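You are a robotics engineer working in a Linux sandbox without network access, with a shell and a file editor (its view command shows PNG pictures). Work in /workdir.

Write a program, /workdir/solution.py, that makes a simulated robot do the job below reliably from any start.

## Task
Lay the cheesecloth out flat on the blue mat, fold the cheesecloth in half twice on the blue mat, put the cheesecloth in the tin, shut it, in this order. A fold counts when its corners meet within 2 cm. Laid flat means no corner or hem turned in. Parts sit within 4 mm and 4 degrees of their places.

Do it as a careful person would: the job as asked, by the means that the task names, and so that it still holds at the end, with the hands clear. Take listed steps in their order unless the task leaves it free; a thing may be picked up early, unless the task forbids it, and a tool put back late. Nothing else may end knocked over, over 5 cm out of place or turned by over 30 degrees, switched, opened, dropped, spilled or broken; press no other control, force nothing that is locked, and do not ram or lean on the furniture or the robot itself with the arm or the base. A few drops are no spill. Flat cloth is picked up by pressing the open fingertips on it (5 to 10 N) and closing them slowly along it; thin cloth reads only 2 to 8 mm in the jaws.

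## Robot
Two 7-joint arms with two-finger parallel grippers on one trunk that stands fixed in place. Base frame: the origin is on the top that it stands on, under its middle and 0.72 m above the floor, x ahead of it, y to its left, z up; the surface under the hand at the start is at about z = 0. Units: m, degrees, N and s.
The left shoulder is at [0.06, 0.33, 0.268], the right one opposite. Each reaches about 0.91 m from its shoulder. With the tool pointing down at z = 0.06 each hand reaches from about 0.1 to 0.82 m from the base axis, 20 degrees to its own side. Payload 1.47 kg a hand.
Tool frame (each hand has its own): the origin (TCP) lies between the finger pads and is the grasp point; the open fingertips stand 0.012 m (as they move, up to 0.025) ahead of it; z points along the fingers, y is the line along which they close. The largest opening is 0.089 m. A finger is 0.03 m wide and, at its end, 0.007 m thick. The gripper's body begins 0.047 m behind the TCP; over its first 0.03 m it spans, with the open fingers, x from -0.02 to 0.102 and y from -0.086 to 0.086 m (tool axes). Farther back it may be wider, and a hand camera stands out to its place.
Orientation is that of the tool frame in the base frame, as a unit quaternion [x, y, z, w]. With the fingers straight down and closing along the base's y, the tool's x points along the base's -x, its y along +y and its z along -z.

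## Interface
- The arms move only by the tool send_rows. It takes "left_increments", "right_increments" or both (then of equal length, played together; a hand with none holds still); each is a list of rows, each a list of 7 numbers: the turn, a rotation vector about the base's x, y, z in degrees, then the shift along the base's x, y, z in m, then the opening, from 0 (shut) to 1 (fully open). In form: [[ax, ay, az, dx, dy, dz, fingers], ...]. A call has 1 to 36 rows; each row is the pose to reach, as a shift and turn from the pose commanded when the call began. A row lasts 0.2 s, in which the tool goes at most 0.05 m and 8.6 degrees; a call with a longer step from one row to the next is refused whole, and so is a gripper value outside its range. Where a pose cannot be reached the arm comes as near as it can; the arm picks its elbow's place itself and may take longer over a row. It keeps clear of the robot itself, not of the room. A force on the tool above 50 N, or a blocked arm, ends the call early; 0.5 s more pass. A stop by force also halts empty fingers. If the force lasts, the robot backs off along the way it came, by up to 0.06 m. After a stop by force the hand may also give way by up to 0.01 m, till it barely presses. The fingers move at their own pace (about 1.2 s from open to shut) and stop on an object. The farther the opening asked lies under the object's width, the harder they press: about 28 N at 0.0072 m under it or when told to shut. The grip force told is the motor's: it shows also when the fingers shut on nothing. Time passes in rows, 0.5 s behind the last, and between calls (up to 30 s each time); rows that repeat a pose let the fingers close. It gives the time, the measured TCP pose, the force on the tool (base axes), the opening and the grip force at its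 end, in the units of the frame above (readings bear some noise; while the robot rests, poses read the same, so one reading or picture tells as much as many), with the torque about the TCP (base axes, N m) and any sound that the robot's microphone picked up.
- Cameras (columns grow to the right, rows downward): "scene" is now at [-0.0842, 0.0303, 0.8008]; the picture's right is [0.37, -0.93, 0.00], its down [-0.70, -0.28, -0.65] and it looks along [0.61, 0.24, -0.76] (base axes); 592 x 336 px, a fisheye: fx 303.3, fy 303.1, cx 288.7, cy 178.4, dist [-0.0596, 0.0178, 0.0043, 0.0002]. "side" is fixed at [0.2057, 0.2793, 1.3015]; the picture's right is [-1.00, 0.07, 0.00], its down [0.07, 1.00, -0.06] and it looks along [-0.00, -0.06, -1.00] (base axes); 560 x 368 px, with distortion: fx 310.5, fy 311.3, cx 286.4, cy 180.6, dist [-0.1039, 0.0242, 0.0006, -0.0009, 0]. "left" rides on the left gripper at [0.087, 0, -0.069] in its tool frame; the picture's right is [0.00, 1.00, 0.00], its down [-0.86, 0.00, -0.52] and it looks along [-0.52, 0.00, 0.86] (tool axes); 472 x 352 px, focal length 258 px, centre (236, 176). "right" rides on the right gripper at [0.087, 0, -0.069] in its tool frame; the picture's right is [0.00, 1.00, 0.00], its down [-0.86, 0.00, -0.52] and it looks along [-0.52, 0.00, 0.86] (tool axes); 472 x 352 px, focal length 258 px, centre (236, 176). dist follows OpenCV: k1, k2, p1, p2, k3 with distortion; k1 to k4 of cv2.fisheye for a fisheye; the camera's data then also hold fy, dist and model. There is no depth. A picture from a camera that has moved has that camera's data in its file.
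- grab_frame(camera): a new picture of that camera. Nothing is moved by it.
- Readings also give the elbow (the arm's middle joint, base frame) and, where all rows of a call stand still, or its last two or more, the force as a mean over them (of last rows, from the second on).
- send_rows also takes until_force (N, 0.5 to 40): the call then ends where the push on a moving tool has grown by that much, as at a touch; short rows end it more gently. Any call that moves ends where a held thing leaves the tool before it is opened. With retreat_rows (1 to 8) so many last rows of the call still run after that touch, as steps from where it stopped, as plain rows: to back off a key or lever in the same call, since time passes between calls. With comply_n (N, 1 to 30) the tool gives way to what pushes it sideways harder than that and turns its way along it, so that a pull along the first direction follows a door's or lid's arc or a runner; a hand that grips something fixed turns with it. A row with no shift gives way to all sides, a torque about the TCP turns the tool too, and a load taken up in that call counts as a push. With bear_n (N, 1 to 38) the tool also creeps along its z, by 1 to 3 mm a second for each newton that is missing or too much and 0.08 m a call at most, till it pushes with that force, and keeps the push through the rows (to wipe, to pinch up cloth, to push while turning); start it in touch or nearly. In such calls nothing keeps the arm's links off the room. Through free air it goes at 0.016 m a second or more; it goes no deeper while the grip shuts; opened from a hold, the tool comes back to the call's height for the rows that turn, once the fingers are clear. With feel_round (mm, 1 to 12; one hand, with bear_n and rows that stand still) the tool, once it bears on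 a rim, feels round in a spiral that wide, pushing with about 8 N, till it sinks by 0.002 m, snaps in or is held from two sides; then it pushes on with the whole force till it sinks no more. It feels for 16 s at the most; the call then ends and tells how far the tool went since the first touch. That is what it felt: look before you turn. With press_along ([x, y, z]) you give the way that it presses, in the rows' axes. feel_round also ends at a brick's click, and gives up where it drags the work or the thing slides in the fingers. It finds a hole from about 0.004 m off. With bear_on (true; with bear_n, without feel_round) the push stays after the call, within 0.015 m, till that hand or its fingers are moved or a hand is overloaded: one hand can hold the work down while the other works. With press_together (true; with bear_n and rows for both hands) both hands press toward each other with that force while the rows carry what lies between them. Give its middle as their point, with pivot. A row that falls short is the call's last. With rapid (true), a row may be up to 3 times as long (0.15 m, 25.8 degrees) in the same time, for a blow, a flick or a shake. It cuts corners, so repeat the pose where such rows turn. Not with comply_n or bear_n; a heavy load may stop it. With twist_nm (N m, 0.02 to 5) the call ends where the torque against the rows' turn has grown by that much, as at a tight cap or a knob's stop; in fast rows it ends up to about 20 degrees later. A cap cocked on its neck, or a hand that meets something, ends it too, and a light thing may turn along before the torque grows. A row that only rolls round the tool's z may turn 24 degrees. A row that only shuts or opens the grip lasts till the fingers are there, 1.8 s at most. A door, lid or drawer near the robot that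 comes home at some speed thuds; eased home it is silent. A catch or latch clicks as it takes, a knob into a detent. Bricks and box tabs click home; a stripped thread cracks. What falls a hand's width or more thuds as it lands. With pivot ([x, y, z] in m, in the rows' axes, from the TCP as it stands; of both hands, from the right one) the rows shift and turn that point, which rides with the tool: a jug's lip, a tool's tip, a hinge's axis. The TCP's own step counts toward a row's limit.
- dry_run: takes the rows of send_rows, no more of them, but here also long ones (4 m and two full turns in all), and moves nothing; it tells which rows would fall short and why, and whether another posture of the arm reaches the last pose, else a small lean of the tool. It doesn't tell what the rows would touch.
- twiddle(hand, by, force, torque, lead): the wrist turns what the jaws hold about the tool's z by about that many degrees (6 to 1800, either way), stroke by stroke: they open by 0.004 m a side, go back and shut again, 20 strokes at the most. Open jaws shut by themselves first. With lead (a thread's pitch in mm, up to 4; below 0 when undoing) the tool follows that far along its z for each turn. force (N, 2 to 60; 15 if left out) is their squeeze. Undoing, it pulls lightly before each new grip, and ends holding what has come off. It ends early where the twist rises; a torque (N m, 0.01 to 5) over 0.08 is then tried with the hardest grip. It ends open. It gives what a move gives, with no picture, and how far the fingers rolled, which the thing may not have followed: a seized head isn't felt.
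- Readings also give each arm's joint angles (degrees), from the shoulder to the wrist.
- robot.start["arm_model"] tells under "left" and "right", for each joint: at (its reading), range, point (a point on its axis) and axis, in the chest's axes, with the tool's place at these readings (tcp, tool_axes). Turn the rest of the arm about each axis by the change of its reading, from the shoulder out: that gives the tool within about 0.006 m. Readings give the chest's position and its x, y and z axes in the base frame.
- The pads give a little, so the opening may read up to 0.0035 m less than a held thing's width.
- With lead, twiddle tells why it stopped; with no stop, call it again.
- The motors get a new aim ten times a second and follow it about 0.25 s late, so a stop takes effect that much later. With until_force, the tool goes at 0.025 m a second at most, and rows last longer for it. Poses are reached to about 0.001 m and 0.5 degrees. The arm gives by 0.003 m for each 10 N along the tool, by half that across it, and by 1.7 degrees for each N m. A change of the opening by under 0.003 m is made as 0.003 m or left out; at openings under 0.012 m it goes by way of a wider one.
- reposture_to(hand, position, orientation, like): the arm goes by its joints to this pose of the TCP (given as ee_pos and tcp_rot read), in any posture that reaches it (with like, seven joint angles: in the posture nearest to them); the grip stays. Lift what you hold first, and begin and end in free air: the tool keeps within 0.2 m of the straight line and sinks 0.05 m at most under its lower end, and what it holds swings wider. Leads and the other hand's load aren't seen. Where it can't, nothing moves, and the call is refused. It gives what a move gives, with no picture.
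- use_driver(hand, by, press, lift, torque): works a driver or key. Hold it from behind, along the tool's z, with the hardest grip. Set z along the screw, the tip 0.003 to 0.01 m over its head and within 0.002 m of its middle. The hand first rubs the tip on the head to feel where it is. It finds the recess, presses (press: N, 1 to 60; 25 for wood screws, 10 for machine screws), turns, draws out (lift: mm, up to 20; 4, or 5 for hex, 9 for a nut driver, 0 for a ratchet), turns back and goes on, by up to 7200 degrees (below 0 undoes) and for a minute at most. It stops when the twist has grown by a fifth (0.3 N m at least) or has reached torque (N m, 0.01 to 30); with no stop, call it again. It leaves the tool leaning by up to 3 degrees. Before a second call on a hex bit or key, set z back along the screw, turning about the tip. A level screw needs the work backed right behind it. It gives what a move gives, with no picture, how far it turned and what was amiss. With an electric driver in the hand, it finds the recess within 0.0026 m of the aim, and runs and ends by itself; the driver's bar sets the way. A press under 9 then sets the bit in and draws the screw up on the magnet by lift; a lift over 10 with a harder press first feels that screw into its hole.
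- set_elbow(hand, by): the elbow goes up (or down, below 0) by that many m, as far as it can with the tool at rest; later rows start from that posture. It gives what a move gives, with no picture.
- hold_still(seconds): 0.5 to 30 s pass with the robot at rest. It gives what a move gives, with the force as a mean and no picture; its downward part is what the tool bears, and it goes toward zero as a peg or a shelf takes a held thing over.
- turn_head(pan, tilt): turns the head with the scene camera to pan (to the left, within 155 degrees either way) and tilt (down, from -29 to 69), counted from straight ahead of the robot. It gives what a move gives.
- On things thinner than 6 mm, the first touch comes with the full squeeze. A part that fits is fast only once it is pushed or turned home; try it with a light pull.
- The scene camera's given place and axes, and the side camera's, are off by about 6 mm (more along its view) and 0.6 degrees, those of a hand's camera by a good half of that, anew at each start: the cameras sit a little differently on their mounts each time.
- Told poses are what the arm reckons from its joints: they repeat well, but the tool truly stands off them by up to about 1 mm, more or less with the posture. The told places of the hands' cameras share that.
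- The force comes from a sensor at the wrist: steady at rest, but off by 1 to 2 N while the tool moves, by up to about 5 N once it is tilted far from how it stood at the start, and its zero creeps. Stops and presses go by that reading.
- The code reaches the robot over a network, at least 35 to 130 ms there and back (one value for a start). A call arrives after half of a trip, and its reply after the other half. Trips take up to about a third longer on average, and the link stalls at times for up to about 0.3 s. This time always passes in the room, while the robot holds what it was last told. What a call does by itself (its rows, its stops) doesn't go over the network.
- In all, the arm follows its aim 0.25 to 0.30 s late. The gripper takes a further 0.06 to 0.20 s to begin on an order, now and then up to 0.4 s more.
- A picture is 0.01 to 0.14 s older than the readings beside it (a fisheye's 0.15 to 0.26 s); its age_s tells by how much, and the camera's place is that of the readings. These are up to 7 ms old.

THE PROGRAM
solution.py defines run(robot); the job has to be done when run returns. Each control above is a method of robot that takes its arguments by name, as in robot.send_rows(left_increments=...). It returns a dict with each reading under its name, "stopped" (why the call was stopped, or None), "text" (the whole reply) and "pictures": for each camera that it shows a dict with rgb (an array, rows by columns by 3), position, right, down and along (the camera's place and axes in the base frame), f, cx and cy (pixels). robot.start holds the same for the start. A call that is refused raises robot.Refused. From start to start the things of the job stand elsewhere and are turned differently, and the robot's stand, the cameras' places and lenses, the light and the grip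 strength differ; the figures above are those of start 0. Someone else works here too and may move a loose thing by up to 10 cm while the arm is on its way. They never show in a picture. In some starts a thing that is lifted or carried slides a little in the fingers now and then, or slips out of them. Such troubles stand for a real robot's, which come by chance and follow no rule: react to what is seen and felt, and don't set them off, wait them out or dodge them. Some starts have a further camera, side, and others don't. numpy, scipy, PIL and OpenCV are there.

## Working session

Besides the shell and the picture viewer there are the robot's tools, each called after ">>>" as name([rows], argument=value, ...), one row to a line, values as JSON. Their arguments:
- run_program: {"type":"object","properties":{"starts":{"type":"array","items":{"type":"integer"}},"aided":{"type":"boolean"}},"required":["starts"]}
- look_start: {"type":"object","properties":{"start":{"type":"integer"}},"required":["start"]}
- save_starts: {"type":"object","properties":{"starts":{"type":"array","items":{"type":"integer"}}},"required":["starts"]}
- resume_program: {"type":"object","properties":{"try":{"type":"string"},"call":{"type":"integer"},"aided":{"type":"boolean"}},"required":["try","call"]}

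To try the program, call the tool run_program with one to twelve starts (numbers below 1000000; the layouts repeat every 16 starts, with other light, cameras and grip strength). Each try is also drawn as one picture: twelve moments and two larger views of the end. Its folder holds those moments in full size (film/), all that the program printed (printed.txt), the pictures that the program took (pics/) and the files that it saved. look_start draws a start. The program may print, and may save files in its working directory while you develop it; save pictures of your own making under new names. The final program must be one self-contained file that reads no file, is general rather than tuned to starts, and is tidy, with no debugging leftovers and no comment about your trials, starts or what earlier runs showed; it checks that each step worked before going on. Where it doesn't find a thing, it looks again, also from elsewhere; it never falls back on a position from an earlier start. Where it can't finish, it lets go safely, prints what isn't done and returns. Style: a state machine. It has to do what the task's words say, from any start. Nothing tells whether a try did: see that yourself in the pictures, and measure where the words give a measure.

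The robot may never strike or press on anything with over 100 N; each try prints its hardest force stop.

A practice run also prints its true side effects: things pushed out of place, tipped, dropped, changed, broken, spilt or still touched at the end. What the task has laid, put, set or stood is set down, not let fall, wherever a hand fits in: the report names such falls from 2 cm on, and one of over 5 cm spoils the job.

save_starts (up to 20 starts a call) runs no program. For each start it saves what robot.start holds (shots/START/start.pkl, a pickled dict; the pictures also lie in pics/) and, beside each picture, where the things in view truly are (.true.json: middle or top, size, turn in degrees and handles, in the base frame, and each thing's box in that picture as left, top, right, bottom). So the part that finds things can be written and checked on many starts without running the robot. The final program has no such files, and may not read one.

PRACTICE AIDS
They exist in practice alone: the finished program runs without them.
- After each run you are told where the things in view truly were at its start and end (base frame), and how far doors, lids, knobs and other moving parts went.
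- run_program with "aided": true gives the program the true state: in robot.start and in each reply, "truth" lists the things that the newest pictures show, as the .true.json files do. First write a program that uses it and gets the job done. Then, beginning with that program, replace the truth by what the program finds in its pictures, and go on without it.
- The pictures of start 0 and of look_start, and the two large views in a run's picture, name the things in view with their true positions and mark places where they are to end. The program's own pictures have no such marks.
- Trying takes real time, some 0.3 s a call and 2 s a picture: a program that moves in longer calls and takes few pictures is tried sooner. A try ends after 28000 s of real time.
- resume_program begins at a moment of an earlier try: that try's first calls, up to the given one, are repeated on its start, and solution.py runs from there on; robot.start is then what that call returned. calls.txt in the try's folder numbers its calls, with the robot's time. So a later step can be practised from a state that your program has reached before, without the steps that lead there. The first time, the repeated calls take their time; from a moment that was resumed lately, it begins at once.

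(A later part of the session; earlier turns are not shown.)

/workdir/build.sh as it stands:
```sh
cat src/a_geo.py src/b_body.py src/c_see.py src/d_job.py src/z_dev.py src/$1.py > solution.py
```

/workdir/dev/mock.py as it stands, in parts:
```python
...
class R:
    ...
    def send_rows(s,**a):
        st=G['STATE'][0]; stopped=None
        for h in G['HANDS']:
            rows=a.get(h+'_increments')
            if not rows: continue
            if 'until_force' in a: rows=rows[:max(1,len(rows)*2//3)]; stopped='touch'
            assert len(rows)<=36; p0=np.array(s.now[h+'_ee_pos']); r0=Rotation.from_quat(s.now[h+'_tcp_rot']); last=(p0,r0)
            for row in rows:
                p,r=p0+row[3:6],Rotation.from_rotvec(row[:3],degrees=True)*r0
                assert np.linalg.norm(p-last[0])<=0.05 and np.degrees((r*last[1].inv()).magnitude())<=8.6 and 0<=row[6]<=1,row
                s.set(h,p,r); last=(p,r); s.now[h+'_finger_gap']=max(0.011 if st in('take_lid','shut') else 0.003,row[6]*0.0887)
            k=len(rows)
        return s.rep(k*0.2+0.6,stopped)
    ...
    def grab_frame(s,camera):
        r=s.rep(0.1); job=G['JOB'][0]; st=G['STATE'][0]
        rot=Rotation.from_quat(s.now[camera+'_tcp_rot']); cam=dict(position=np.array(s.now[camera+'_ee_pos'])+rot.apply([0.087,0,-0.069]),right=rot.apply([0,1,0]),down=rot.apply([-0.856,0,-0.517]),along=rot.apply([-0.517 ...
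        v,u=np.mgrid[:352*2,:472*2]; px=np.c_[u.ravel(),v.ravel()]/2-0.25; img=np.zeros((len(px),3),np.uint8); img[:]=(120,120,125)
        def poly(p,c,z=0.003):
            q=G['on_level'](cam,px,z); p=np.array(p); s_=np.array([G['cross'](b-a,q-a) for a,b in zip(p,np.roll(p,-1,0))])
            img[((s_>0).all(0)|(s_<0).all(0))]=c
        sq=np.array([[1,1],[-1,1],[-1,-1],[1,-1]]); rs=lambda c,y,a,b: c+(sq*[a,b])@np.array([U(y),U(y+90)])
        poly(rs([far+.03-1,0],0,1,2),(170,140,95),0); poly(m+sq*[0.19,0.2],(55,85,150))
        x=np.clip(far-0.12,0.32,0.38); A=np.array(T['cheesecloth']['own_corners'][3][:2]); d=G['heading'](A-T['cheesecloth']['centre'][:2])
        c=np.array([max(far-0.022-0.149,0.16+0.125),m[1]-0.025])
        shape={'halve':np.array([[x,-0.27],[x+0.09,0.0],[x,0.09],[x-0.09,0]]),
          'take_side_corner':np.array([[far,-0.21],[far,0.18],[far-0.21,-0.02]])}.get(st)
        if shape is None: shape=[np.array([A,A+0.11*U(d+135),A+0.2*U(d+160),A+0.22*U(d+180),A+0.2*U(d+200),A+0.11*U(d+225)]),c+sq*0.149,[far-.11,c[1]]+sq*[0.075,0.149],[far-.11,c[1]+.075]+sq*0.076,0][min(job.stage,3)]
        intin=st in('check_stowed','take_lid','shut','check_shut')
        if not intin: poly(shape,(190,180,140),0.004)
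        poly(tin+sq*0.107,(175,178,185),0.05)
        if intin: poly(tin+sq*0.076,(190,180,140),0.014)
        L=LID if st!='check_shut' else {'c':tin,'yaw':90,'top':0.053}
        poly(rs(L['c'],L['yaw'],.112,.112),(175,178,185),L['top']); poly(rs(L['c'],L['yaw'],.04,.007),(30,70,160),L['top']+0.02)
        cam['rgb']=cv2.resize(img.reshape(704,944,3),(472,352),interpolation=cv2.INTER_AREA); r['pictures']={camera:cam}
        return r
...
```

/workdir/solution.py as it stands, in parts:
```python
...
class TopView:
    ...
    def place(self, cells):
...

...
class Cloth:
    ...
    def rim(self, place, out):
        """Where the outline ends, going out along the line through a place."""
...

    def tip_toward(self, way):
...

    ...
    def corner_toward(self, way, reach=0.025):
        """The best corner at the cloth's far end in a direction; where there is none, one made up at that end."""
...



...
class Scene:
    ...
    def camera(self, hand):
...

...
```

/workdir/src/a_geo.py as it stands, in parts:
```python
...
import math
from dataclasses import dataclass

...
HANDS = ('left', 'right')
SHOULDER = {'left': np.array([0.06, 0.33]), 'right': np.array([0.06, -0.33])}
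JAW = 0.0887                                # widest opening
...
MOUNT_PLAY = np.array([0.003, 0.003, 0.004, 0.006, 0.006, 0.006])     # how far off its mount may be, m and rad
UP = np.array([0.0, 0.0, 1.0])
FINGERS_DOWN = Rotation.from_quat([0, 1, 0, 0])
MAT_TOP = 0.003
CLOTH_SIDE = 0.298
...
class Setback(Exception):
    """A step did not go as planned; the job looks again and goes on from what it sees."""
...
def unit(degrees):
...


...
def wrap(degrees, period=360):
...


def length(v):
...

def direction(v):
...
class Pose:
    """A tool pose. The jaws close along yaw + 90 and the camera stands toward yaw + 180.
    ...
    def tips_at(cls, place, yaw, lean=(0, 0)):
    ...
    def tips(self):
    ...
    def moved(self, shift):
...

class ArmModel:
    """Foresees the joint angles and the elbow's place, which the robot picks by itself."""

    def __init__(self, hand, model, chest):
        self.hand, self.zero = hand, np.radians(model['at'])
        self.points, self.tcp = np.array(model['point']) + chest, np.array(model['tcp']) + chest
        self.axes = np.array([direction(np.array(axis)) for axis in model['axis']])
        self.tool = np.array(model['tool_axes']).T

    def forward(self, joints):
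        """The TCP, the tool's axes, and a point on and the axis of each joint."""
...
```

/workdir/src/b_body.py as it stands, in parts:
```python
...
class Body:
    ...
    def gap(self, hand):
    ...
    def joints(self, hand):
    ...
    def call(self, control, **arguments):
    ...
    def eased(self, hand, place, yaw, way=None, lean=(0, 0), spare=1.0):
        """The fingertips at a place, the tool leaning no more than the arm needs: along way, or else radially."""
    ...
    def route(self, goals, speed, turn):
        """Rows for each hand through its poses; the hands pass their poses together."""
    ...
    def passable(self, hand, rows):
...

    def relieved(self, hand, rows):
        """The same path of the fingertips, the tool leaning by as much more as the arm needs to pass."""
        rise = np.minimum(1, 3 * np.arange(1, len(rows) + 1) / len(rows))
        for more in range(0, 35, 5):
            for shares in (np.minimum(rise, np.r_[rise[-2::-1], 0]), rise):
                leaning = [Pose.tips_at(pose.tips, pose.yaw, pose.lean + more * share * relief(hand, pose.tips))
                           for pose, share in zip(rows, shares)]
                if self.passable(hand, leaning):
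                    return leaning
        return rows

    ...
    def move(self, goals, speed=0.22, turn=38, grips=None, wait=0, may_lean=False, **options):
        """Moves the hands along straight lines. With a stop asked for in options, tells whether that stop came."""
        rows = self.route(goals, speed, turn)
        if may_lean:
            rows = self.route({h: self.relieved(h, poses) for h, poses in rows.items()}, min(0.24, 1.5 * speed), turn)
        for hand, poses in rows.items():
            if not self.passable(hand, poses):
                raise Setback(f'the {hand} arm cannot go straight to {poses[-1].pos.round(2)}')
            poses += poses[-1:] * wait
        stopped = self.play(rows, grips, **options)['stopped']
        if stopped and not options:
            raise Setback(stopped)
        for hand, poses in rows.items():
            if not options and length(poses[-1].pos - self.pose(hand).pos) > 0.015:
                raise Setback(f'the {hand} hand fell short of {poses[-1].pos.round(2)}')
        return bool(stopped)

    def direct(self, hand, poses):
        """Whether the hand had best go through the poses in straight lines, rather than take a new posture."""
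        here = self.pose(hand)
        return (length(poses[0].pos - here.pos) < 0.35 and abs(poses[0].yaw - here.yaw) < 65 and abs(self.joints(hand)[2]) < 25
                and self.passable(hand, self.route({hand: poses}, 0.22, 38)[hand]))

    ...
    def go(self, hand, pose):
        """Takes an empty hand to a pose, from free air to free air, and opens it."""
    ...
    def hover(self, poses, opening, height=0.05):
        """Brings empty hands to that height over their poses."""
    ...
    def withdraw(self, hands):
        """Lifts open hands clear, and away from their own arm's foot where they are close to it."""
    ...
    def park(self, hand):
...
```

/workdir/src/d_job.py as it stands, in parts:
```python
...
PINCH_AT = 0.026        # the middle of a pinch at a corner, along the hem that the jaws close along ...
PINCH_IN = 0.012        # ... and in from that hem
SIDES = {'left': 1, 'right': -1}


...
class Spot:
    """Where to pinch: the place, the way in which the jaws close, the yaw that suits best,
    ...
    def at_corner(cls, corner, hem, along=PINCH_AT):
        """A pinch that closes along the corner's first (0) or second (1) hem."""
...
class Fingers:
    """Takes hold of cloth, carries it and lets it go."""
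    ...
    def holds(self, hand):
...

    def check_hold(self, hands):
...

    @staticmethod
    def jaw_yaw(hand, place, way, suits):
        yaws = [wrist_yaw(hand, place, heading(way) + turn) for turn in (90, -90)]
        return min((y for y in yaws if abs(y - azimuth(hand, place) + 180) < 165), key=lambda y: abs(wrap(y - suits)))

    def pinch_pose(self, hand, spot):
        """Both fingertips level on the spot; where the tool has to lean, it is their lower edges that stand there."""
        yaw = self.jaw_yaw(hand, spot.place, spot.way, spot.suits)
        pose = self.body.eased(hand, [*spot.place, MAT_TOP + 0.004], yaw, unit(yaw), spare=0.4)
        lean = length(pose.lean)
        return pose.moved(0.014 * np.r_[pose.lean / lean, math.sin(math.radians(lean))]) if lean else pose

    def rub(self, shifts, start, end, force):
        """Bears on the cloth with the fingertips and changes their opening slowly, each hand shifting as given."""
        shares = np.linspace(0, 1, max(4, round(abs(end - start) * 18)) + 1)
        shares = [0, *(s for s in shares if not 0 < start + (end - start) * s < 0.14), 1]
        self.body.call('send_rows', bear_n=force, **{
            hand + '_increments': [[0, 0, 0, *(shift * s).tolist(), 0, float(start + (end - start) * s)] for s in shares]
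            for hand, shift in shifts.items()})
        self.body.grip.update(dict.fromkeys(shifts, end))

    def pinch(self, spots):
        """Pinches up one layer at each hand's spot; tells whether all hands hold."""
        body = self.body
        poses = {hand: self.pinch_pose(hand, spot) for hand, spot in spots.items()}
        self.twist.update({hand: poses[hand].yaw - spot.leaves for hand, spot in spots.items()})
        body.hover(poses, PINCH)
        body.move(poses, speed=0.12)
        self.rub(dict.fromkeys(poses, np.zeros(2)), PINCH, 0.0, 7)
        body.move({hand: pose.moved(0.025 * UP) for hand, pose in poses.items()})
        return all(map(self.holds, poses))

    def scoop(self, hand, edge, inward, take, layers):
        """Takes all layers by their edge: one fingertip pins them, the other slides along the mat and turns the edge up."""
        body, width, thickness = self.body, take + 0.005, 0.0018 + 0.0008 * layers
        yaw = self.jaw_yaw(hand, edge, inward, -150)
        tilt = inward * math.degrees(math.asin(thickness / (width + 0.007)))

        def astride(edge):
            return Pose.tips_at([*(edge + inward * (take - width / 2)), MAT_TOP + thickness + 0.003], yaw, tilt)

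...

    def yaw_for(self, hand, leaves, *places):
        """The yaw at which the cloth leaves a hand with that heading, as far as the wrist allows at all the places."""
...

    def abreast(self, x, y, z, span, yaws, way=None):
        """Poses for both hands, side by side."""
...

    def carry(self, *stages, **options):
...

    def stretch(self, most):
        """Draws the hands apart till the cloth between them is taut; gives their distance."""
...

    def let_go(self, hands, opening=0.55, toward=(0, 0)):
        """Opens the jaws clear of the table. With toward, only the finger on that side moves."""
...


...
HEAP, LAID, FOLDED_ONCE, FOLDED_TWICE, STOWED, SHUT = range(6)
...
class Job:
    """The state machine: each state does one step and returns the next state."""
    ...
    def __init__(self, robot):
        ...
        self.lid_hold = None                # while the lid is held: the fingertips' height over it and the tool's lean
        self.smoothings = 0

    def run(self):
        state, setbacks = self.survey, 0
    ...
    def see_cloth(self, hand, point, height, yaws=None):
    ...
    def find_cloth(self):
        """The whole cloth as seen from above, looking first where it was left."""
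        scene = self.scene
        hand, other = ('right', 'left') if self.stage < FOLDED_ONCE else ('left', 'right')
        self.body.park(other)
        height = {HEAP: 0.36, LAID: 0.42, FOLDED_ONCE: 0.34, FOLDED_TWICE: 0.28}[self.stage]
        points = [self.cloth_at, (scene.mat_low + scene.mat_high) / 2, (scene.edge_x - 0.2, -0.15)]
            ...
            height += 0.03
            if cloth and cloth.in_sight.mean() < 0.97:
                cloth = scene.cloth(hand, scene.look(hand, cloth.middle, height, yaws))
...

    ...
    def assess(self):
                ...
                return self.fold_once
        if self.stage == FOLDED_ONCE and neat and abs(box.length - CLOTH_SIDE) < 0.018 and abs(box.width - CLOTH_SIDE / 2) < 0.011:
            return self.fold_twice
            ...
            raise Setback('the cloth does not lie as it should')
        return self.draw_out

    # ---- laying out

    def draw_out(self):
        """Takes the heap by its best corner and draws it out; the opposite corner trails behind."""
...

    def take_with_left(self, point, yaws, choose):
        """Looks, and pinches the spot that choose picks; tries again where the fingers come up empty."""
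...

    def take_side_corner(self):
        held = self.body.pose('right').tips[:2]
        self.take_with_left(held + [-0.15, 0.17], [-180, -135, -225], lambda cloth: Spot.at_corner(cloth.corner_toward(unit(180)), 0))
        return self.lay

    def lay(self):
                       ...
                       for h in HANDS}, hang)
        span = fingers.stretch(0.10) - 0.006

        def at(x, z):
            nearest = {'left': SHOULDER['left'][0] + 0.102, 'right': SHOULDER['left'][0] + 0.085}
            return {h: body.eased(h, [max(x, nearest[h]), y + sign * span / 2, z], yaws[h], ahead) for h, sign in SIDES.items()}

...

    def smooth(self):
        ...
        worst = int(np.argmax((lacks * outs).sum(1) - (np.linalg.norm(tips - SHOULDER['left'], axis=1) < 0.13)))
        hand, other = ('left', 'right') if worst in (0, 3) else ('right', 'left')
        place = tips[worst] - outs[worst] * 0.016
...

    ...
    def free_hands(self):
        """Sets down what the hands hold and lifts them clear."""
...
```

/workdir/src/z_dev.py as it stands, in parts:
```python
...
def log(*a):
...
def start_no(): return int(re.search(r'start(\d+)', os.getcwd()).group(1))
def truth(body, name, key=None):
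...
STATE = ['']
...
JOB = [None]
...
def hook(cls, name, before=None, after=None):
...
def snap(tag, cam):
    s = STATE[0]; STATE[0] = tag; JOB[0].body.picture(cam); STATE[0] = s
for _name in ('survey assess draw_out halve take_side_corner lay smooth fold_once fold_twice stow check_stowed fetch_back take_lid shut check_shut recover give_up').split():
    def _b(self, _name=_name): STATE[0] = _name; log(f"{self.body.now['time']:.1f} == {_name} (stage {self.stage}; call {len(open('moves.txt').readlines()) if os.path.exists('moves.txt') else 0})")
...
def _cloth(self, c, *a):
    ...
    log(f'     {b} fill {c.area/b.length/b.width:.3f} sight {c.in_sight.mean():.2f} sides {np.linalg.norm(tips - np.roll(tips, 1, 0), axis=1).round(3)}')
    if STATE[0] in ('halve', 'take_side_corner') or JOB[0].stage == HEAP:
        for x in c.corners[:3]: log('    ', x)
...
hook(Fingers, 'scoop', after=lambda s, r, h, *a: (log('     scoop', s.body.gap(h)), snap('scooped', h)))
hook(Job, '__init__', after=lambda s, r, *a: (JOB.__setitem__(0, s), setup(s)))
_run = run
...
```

View /tmp/a.png

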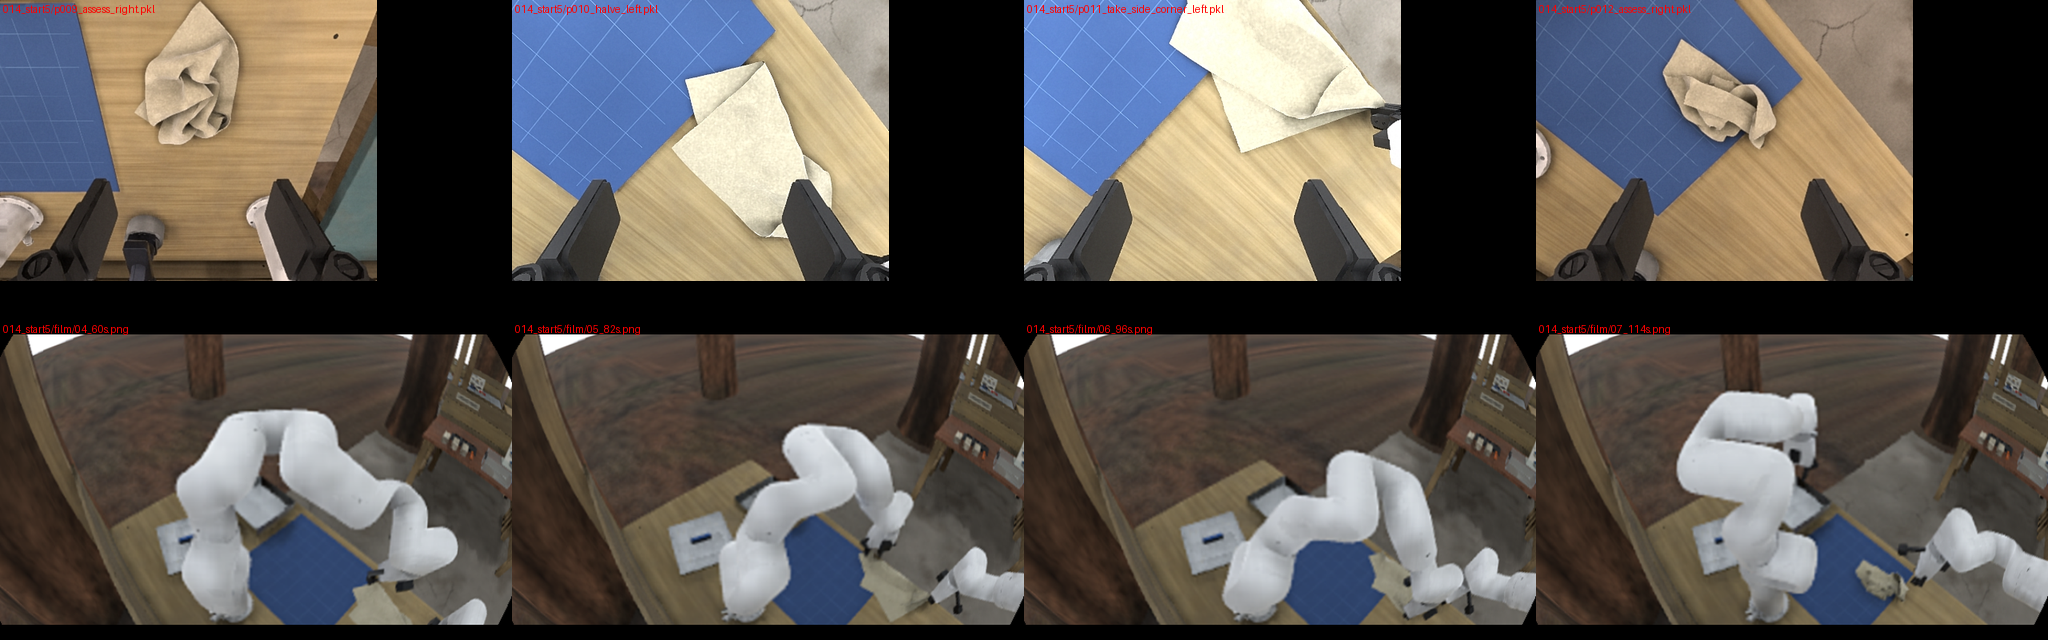

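```bash
cd /workdir && python3 - <<'EOF'
p='src/a_geo.py'; s=open(p).read()
s=s.replace('''UP = np.array''','''HAND_BALLS = np.array([[0, -0.035, -0.06, 0.033], [0, 0.035, -0.06, 0.033], [0, 0, -0.11, 0.045], [0.075, 0, -0.08, 0.033],
                       [0.045, 0, -0.12, 0.025], [0, 0, -0.17, 0.043], [0, 0, -0.24, 0.048]])      # x, y, z, radius
UP = np.array''',1)
s=s.replace('''

class ArmModel''','''
    def room_to(self, other):
        """The space between two hands at these poses."""
        mine, theirs = (pose.pos + pose.rot.apply(HAND_BALLS[:, :3]) for pose in (self, other))
        return (np.linalg.norm(mine[:, None] - theirs, axis=2) - HAND_BALLS[:, 3:] - HAND_BALLS[:, 3]).min()


class ArmModel''')
s=s.replace("SHOULDER = {","OTHER = {'left': 'right', 'right': 'left'}\nSHOULDER = {",1)
open(p,'w').write(s)

p='src/b_body.py'; s=open(p).read()
s=s.replace('''            if not self.passable(hand, poses):
                raise Setback(f'the {hand} arm cannot go straight to {poses[-1].pos.round(2)}')
            poses += poses[-1:] * wait
''','''            if not self.passable(hand, poses):
                raise Setback(f'the {hand} arm cannot go straight to {poses[-1].pos.round(2)}')
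            poses += poses[-1:] * wait
        if not self.apart(rows):
            raise Setback('the hands would come too near each other')
''')
s=s.replace('''    def relieved(self''','''    def apart(self, rows):
        """Whether the hands keep clear of each other."""
        here = {hand: self.pose(hand) for hand in HANDS}
        count = len(next(iter(rows.values())))
        least = min(0.025, here['left'].room_to(here['right']) - 0.002)
        return all(left.room_to(right) > least for left, right in zip(*(rows.get(h, [here[h]] * count) for h in HANDS)))

    def relieved(self''')
s=s.replace('''        here = self.pose(hand)
        return (length(poses[0].pos - here.pos) < 0.35 and abs(poses[0].yaw - here.yaw) < 65 and abs(self.joints(hand)[2]) < 25
                and self.passable(hand, self.route({hand: poses}, 0.22, 38)[hand]))''','''        here, rows = self.pose(hand), self.route({hand: poses}, 0.22, 38)
        return (length(poses[0].pos - here.pos) < 0.35 and abs(poses[0].yaw - here.yaw) < 65 and abs(self.joints(hand)[2]) < 25
                and self.passable(hand, rows[hand]) and self.apart(rows))''')
open(p,'w').write(s)

p='src/d_job.py'; s=open(p).read()
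a=s.index('    def draw_out(self):'); b=s.index('    def take_side_corner(self):')
s=s[:a]+'''    @staticmethod
    def corner_spot(hand, corner):
        """The right hand takes a corner at its tip. The left one takes it some way along a hem,
        so that the cloth will fold a little off its diagonal."""
        if hand == 'right':
            return Spot.at_corner(corner, 1)
        return replace(Spot.at_corner(corner, 1, float(np.clip(corner.runs[1] - 0.03, PINCH_AT, 0.06))), suits=-160)

    def take_heap(self):
        """Takes hold of the heap, by a corner if one shows."""
        body, cloth = self.body, self.cloth
        hand = 'left' if cloth.middle[1] > 0.12 else 'right'
        corners = sorted(cloth.corners, key=lambda c: -c.score * min(sum(c.runs), 0.2) * length(c.tip - cloth.middle))
        spots = [self.corner_spot(hand, corner) for corner in corners if corner.score > 0.05]
        spots += [Spot((cloth.middle + 3 * cloth.tip_toward(unit(way))) / 4, unit(way), -180, way + 180) for way in (0, -90, 90, 180)]
        spots = [s for s in spots if self.within_reach(hand, s.place)]
        if not spots:
            raise Setback('the cloth lies out of reach')
        body.park(OTHER[hand])
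        if not self.fingers.pinch({hand: spots[self.misses % len(spots)]}):
            self.misses += 1
            raise Setback('the heap was missed')
        self.holder, self.handovers, self.misses = hand, 0, 0
        return self.draw_out

    def within_reach(self, hand, place):
        return (0.15 < place[0] < self.scene.edge_x - 0.012 and place[1] < self.scene.mat_high[1] - 0.02
                and 0.17 < length(place - SHOULDER[hand]) < 0.74 and length(place - SHOULDER[OTHER[hand]]) > 0.2)

    def draw_out(self):
        """Lets the cloth hang from one hand and draws it out on the table; its farthest corner trails behind."""
        body, fingers, hand = self.body, self.fingers, self.holder
        x, side = float(np.clip(self.scene.edge_x - 0.15, 0.32, 0.38)), SIDES[hand]
        here, yaw = body.pose(hand), fingers.yaw_for(hand, -90 * side, (x, -0.14 * side), (x, 0.25 * side))
        top = body.eased(hand, [x, -0.14 * side, 0.35], yaw)
        between = here.tips * 0.6 + top.tips * 0.4
        rising = body.eased(hand, [*between[:2], min(between[2] + 0.08, 0.35)], (here.yaw + yaw) / 2)
        fingers.carry({hand: rising}, {hand: top}, wait=2)
        fingers.carry(*({hand: body.eased(hand, [x, y * side, z], yaw)} for y, z in ((0.17, 0.04), (0.25, 0.02))), speed=0.18)
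        return self.take_trailing_corner

    def take_second(self, hand, point, yaws, choose):
        """Looks, and pinches the spot that choose picks; tries again where the fingers come up empty."""
        for _ in range(3):
            spot = choose(self.see_cloth(hand, point, 0.3, yaws))
            self.fingers.check_hold([OTHER[hand]])
            if self.fingers.pinch({hand: spot}):
                return
            self.body.withdraw([hand])
        raise Setback('the corner was missed')

    def take_trailing_corner(self):
        """Takes that corner too. Unless the hands then hold the ends of a diagonal, the first one lets go."""
        body, fingers, first = self.body, self.fingers, self.holder
        second, held = OTHER[first], body.pose(first).tips[:2]

        def trailing(cloth):
            farthest = cloth.edge[np.argmax(np.linalg.norm(cloth.edge - held, axis=1))]
            return self.corner_spot(second, cloth.corner_toward(direction(farthest - held)))

        self.take_second(second, held - [0, 0.3 * SIDES[first]], [-180, -180 + 45 * SIDES[second]], trailing)
        span = float(np.clip(length(body.pose(second).tips[:2] - held), 0.2, 0.3))
        fingers.carry(fingers.abreast(0.35, 0, 0.26, span, self.facing_yaws()))
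        if fingers.stretch(0.42 - span) > DIAGONAL_SPAN and abs(wrap(fingers.twist['right'] - 135)) < 30:
            return self.halve
        self.holder, self.handovers = second, self.handovers + 1
        if self.handovers > 4:
            raise Setback('no two opposite corners were found')
        fingers.let_go([first])
        body.park(first)
        return self.draw_out

    def facing_yaws(self):
        return {h: self.fingers.yaw_for(h, -90 * side, (0.18, 0.18 * side), (self.scene.edge_x, 0.18 * side)) for h, side in SIDES.items()}

    def halve(self):
        """Lays the cloth down as a triangle, one side corner standing out toward the robot."""
        body, fingers, edge_x = self.body, self.fingers, self.scene.edge_x
        start, end, yaws = max(0.175, edge_x - 0.31), edge_x - 0.025, self.facing_yaws()
        span = length(body.pose('left').tips - body.pose('right').tips) - 0.015
        fingers.carry(fingers.abreast(start, 0, 0.26, span, yaws), wait=2)
        fingers.carry(fingers.abreast(start + 0.16, 0, 0.07, span, yaws), fingers.abreast(end, 0, 0.012, span, yaws), speed=0.15)
        fingers.let_go(['left'])
        return self.take_side_corner

'''+s[b:]
s=s.replace("self.take_with_left(held + [-0.15, 0.17], [-180, -135, -225], lambda cloth: Spot.at_corner(cloth.corner_toward(unit(180)), 0))",
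 "self.take_second('left', held + [-0.15, 0.17], [-180, -135, -225], lambda cloth: Spot.at_corner(cloth.corner_toward(unit(180)), 0))")
s=s.replace("        span = fingers.stretch(0.10) - 0.006\n","""        span = fingers.stretch(0.10) - 0.006
        if abs(span - HEM_SPAN) > 0.025:
            raise Setback('the hands do not hold the ends of one hem')
""")
s=s.replace("        return self.draw_out\n\n    # ---- laying out","        return self.take_heap\n\n    # ---- laying out")
s=s.replace("SIDES = {'left': 1, 'right': -1}\n","""DIAGONAL_SPAN = 0.345   # the least distance of hands that hold opposite corners taut
HEM_SPAN = 0.208        # that of hands at the two ends of a hem
SIDES = {'left': 1, 'right': -1}
""")
s=s.replace("        self.smoothings = 0\n\n","        self.holder = None                  # the hand from which the cloth hangs while it is drawn out\n        self.handovers = self.misses = self.smoothings = 0\n\n",1)
s=s.replace("cloth.in_sight.mean() < 0.97","not cloth.in_sight.all()")
s=s.replace("hand, other = ('right', 'left') if self.stage < FOLDED_ONCE else ('left', 'right')\n        self.body.park(other)","hand = 'right' if self.stage < FOLDED_ONCE else 'left'\n        self.body.park(OTHER[hand])")
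s=s.replace("hand, other = ('left', 'right') if worst in (0, 3) else ('right', 'left')","hand = 'left' if worst in (0, 3) else 'right'").replace("        body.park(other)\n","        body.park(OTHER[hand])\n")
s=s.replace("abs(box.width - CLOTH_SIDE / 2) < 0.011","-0.006 < box.width - CLOTH_SIDE / 2 < 0.017")
open(p,'w').write(s)
p='src/a_geo.py'; s=open(p).read(); s=s.replace("import dataclass","import dataclass, replace"); open(p,'w').write(s)
p='src/z_dev.py'; s=open(p).read()
s=s.replace("survey assess draw_out halve","survey assess take_heap draw_out take_trailing_corner halve").replace("if STATE[0] in ('halve', 'take_side_corner') or","if")
s=s.replace("hook(Job, '__init__'","""hook(Body, 'apart', after=lambda s, r, rows: (lambda m: m < 0.05 and log(f'     room {m:.3f}'))(min(l.room_to(r_) for l, r_ in zip(*(rows.get(h, [s.pose(h)] * len(next(iter(rows.values())))) for h in HANDS)))))
hook(Job, '__init__'""")
open(p,'w').write(s)
p='dev/mock.py'; s=open(p).read(); s=s.replace("shape={'halve':","shape={'take_trailing_corner':").replace("rows=rows[:max(1,len(rows)*2//3)]","rows=rows[:max(1,len(rows)*(1 if st=='lay' else 2)//3)]"); open(p,'w').write(s)
EOF
cat > src/x5.py <<'EOF'

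SETS = [(0.030, 7, 4, 1), (0.030, 15, 3, 1), (0.021, 15, 4, 1), (0.040, 10, 3, 1), (0.030, 10, 4, 0.5), (0.021, 7, 10, 1), (0.025, 15, 0, 1), (0.03, 7, 8, 1)]
def scoop(self, hand, edge, inward, take, layers):
    body = self.body; take, force, tilt, anchor = (take, *JOB[0].par[1:]); width = take + 0.006; thickness = 0.0018 + 0.0008 * layers
    if layers == 4: tilt = math.degrees(math.asin(0.0045 / (take + 0.007)))
    yaw = self.jaw_yaw(hand, edge, inward, -150)
    astride = lambda edge: Pose.tips_at([*(edge + inward * (take - width / 2)), MAT_TOP + thickness + 0.003], yaw, inward * tilt)
    body.hover({hand: astride(edge)}, width / JAW)
    cloth = self.scene.cloth(hand, self.scene.camera(hand))
    pose = astride(cloth.rim(edge, -inward))
    body.move({hand: [pose.moved(0.03 * UP), pose]}, speed=0.1)
    shares = [0, 0, 0, *(s for s in np.linspace(0, 1, max(5, round(width / 0.004)) + 1)[1:-1] if width * (1 - s) > 0.0125), 1, 1, 1]
    body.call('send_rows', bear_n=force, **{hand + '_increments': [[0, 0, 0, *(inward * anchor * width / 2 * s).tolist(), 0, float(width / JAW * (1 - s))] for s in shares]})
    body.grip[hand] = 0.0
    self.down, self.width = body.pose(hand), width
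    body.move({hand: self.down.moved(0.045 * UP + np.r_[inward * 0.012, 0])})
    o = np.array(truth(body, 'cheesecloth')['own_corners']) if False else None
    snap('scooped', hand)
    o = np.array(truth(body, 'cheesecloth')['own_corners']); o = o[np.argsort(np.linalg.norm(o[:, :2] - edge, axis=1))[:2]]
    log('TEST', layers, (take, force, round(tilt), anchor), 'gap', body.gap(hand), 'z', self.down.tips[2].round(4), 'corners in', ((o[:, :2] - edge) @ inward).round(3), 'up', o[:, 2])
Fingers.scoop = scoop
_fold_twice = Job.fold_twice
def fold_twice(self):
    k = ORDER.index(start_no()); body = self.body
    for i in range(4):
        self.par = SETS[(k * 4 + i + (k // 2) * 3) % 8]
        box = self.cloth.box(); along = unit(90 + wrap(box.yaw - 90, 180))
        try:
            self.fingers.scoop('left', self.cloth.rim(box.middle + [0.02 if i % 2 else -0.005, 0], along), -along, self.par[0], 2)
            body.move({'left': self.fingers.down.moved(0.003 * UP)}, speed=0.1)
            self.fingers.rub({'left': along * self.fingers.width * 0.5}, 0.0, self.fingers.width / JAW, 4)
            body.withdraw(['left'])
        except Setback as e: log('TESTFAIL', e); self.free_hands()
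    self.cloth = self.find_cloth()
    self.par = SETS[[0, 1, 2, 3, 4, 7][k]]; self.take2 = self.par[0]
    _fold_twice(self)
    self.cloth = self.find_cloth()
    self.par = (0, 10, 0, 1)
    return self.stow
Job.fold_twice = fold_twice
ORDER = [6, 7, 2, 3, 4, 5]
def setup(job):
    job.MOST_SETBACKS = 2
    job.take4, job.side4 = [(0.03, 0), (0.04, 0), (0.03, 90), (0.035, 0), (0.04, 90), (0.025, 0)][ORDER.index(start_no())]
hook(Fingers, 'let_go', before=lambda s, hands, *a: STATE[0] in ('fold_twice', 'stow') and snap('land', 'left'))
hook(Job, 'carry_lid', before=lambda s, *a: snap('lidheld', 'left'), after=lambda s, r, *a: (log('     lid touch', s.body.pose('left').tips, s.lid_hold), snap('lidon', 'left')))
hook(Job, 'let_lid_go', before=lambda s, *a: log('     lid let go', s.body.pose('left').tips))
EOF
sh build.sh x4 && export OMP_NUM_THREADS=1 && (echo 1 6 13 4 | tr ' ' '\n' | xargs -P2 -I{} sh -c 'python3 dev/mock.py {} 2>&1 | tail -5 | tr "\n" " " | sed "s/^/{}: /"; echo'); grep "room\|span" /tmp/mock_start1/log.txt | tr '\n' ' '; sh build.sh x5; python3 -c "import ast;ast.parse(open('solution.py').read())"
```

```text
1: The cloth lies folded in the shut tin. ['check_shut'] 16 
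6: The cloth lies folded in the shut tin. ['check_shut'] 17 
13: The cloth lies folded in the shut tin. ['check_shut'] 14 
4: The cloth lies folded in the shut tin. ['check_shut'] 16 
     span 0.373      room 0.047      span 0.218      span 0.298 
```

>>> run_program(starts=[6,7,2,3,4,5], aided=true)

```text
start 6: the program ran to its end; ended at 272 s after 122 calls; force stops 0; side effects: none; picture: runs/015_start6/film.png
truly, at the start (base frame, m): cheesecloth middle [0.391, -0.155, 0.019], its own corners [[0.297, -0.158, 0.002], [0.332, -0.068, 0.001], [0.385, -0.034, 0.001], [0.516, -0.242, 0.001]], 36% lying open; blue mat top [0.325, 0.2, 0.003], turned 90.0 degrees; tin top [0.402, 0.54, 0.004], turned 90.0 degrees; tin lid middle [0.097, 0.535, 0.02], turned 104.0 degrees
truly, at the end (base frame, m): cheesecloth middle [0.324, 0.168, 0.006], its own corners [[0.434, 0.005, 0.007], [0.208, 0.045, 0.028], [0.199, 0.331, 0.008], [0.491, 0.288, 0.004]], 92% lying open; blue mat top [0.325, 0.2, 0.003], turned 90.0 degrees; tin top [0.402, 0.54, 0.004], turned 90.0 degrees; tin lid middle [0.097, 0.535, 0.02], turned 104.0 degrees; tin middle [0.402, 0.54, 0.025], turned 90.0 degrees
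take_trailing_corner: the left hand holds no cloth
assess: the cloth does not lie as it should
Not done: lay the cloth out flat, fold it once, fold it again, put it in the tin, shut the tin
['give_up'] 1330

start 7: the program ran to its end; ended at 284 s after 169 calls; force stops 0; side effects: none; picture: runs/015_start7/film.png
truly, at the start (base frame, m): cheesecloth middle [0.321, -0.179, 0.015], its own corners [[0.231, -0.191, 0.003], [0.227, -0.106, 0.001], [0.303, -0.061, 0.001], [0.462, -0.234, 0.001]], 35% lying open; blue mat top [0.275, 0.25, 0.003], turned 90.0 degrees; tin top [0.352, 0.59, 0.004], turned 90.0 degrees; tin lid middle [0.025, 0.585, 0.02], turned 125.0 degrees; tin middle [0.352, 0.59, 0.025], turned 90.0 degrees
truly, at the end (base frame, m): cheesecloth middle [0.352, 0.586, 0.011], its own corners [[0.442, 0.579, 0.005], [0.433, 0.65, 0.006], [0.43, 0.655, 0.006], [0.424, 0.649, 0.008]], 27% lying open; blue mat top [0.275, 0.25, 0.003], turned 90.0 degrees; tin top [0.352, 0.59, 0.004], turned 90.0 degrees; tin lid middle [0.353, 0.59, 0.058], turned 90.0 degrees; tin middle [0.352, 0.59, 0.025], turned 90.0 degrees
The cloth lies folded in the shut tin.
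['check_shut'] 1196

start 2: the program ran to its end; ended at 312 s after 176 calls; force stops 0; side effects: none; picture: runs/015_start2/film.png
truly, at the start (base frame, m): cheesecloth middle [0.231, -0.187, 0.016], its own corners [[0.134, -0.193, 0.004], [0.153, -0.105, 0.001], [0.207, -0.071, 0.001], [0.358, -0.258, 0.002]], 36% lying open; blue mat top [0.275, 0.25, 0.003], turned 90.0 degrees; tin top [0.352, 0.59, 0.004], turned 90.0 degrees; tin lid middle [0.025, 0.634, 0.02], turned 78.0 degrees; tin middle [0.352, 0.59, 0.025], turned 90.0 degrees
truly, at the end (base frame, m): cheesecloth middle [0.358, 0.586, 0.01], its own corners [[0.411, 0.665, 0.005], [0.411, 0.667, 0.006], [0.415, 0.666, 0.007], [0.417, 0.656, 0.013]], 25% lying open; blue mat top [0.275, 0.25, 0.003], turned 90.0 degrees; tin top [0.352, 0.59, 0.004], turned 90.0 degrees; tin lid middle [0.353, 0.592, 0.058], turned 90.0 degrees; tin middle [0.352, 0.59, 0.025], turned 90.0 degrees
The cloth lies folded in the shut tin.
['check_shut'] 1258

start 3: the program ran to its end; ended at 300 s after 166 calls; force stops 0; side effects: none; picture: runs/015_start3/film.png
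truly, at the start (base frame, m): cheesecloth middle [0.307, -0.122, 0.019], its own corners [[0.234, -0.184, 0.001], [0.236, -0.085, 0.001], [0.239, -0.028, 0.008], [0.46, -0.141, 0.002]], 37% lying open; blue mat top [0.275, 0.25, 0.003], turned 90.0 degrees; tin top [0.352, 0.59, 0.004], turned 90.0 degrees; tin lid middle [0.002, 0.628, 0.02], turned 73.0 degrees; tin middle [0.352, 0.59, 0.025], turned 90.0 degrees
truly, at the end (base frame, m): cheesecloth middle [0.346, 0.581, 0.014], its own corners [[0.411, 0.541, 0.005], [0.416, 0.661, 0.005], [0.414, 0.657, 0.007], [0.414, 0.654, 0.015]], 24% lying open; blue mat top [0.275, 0.25, 0.003], turned 90.0 degrees; tin top [0.352, 0.59, 0.004], turned 90.0 degrees; tin lid middle [0.353, 0.591, 0.058], turned 90.0 degrees; tin middle [0.352, 0.59, 0.025], turned 90.0 degrees
The cloth lies folded in the shut tin.
['check_shut'] 1239

start 4: the program ran to its end; ended at 301 s after 166 calls; force stops 0; side effects: none; picture: runs/015_start4/film.png
truly, at the start (base frame, m): cheesecloth middle [0.307, -0.13, 0.018], its own corners [[0.217, -0.14, 0.001], [0.213, -0.053, 0.001], [0.297, -0.02, 0.001], [0.443, -0.204, 0.001]], 36% lying open; blue mat top [0.325, 0.25, 0.003], turned 90.0 degrees; tin top [0.402, 0.59, 0.004], turned 90.0 degrees; tin lid middle [-0.012, 0.582, 0.02], turned 94.0 degrees; tin middle [0.402, 0.59, 0.025], turned 90.0 degrees
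truly, at the end (base frame, m): cheesecloth middle [0.404, 0.596, 0.008], its own corners [[0.47, 0.668, 0.005], [0.481, 0.652, 0.006], [0.482, 0.657, 0.007], [0.48, 0.653, 0.01]], 26% lying open; blue mat top [0.325, 0.25, 0.003], turned 90.0 degrees; tin top [0.402, 0.59, 0.004], turned 90.0 degrees; tin lid middle [0.404, 0.592, 0.058], turned 90.0 degrees; tin middle [0.402, 0.59, 0.025], turned 90.0 degrees
The cloth lies folded in the shut tin.
['check_shut'] 1246

start 5: the program ran to its end; ended at 321 s after 146 calls; force stops 0; side effects: none; picture: runs/015_start5/film.png
truly, at the start (base frame, m): cheesecloth middle [0.374, -0.121, 0.015], its own corners [[0.289, -0.142, 0.009], [0.271, -0.061, 0.001], [0.341, -0.014, 0.001], [0.516, -0.133, 0.012]], 34% lying open; blue mat top [0.325, 0.25, 0.003], turned 90.0 degrees; tin top [0.402, 0.59, 0.004], turned 90.0 degrees; tin lid middle [0.088, 0.622, 0.02], turned 164.0 degrees
truly, at the end (base frame, m): cheesecloth middle [0.335, 0.231, 0.006], its own corners [[0.22, 0.102, 0.036], [0.203, 0.381, 0.004], [0.495, 0.367, 0.004], [0.456, 0.073, 0.004]], 92% lying open; blue mat top [0.325, 0.25, 0.003], turned 90.0 degrees; tin top [0.402, 0.59, 0.004], turned 90.0 degrees; tin lid middle [0.088, 0.622, 0.02], turned 164.0 degrees; tin middle [0.402, 0.59, 0.025], turned 90.0 degrees
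assess: the cloth does not lie as it should
assess: the cloth does not lie as it should
Not done: lay the cloth out flat, fold it once, fold it again, put it in the tin, shut the tin
['give_up'] 1354
```

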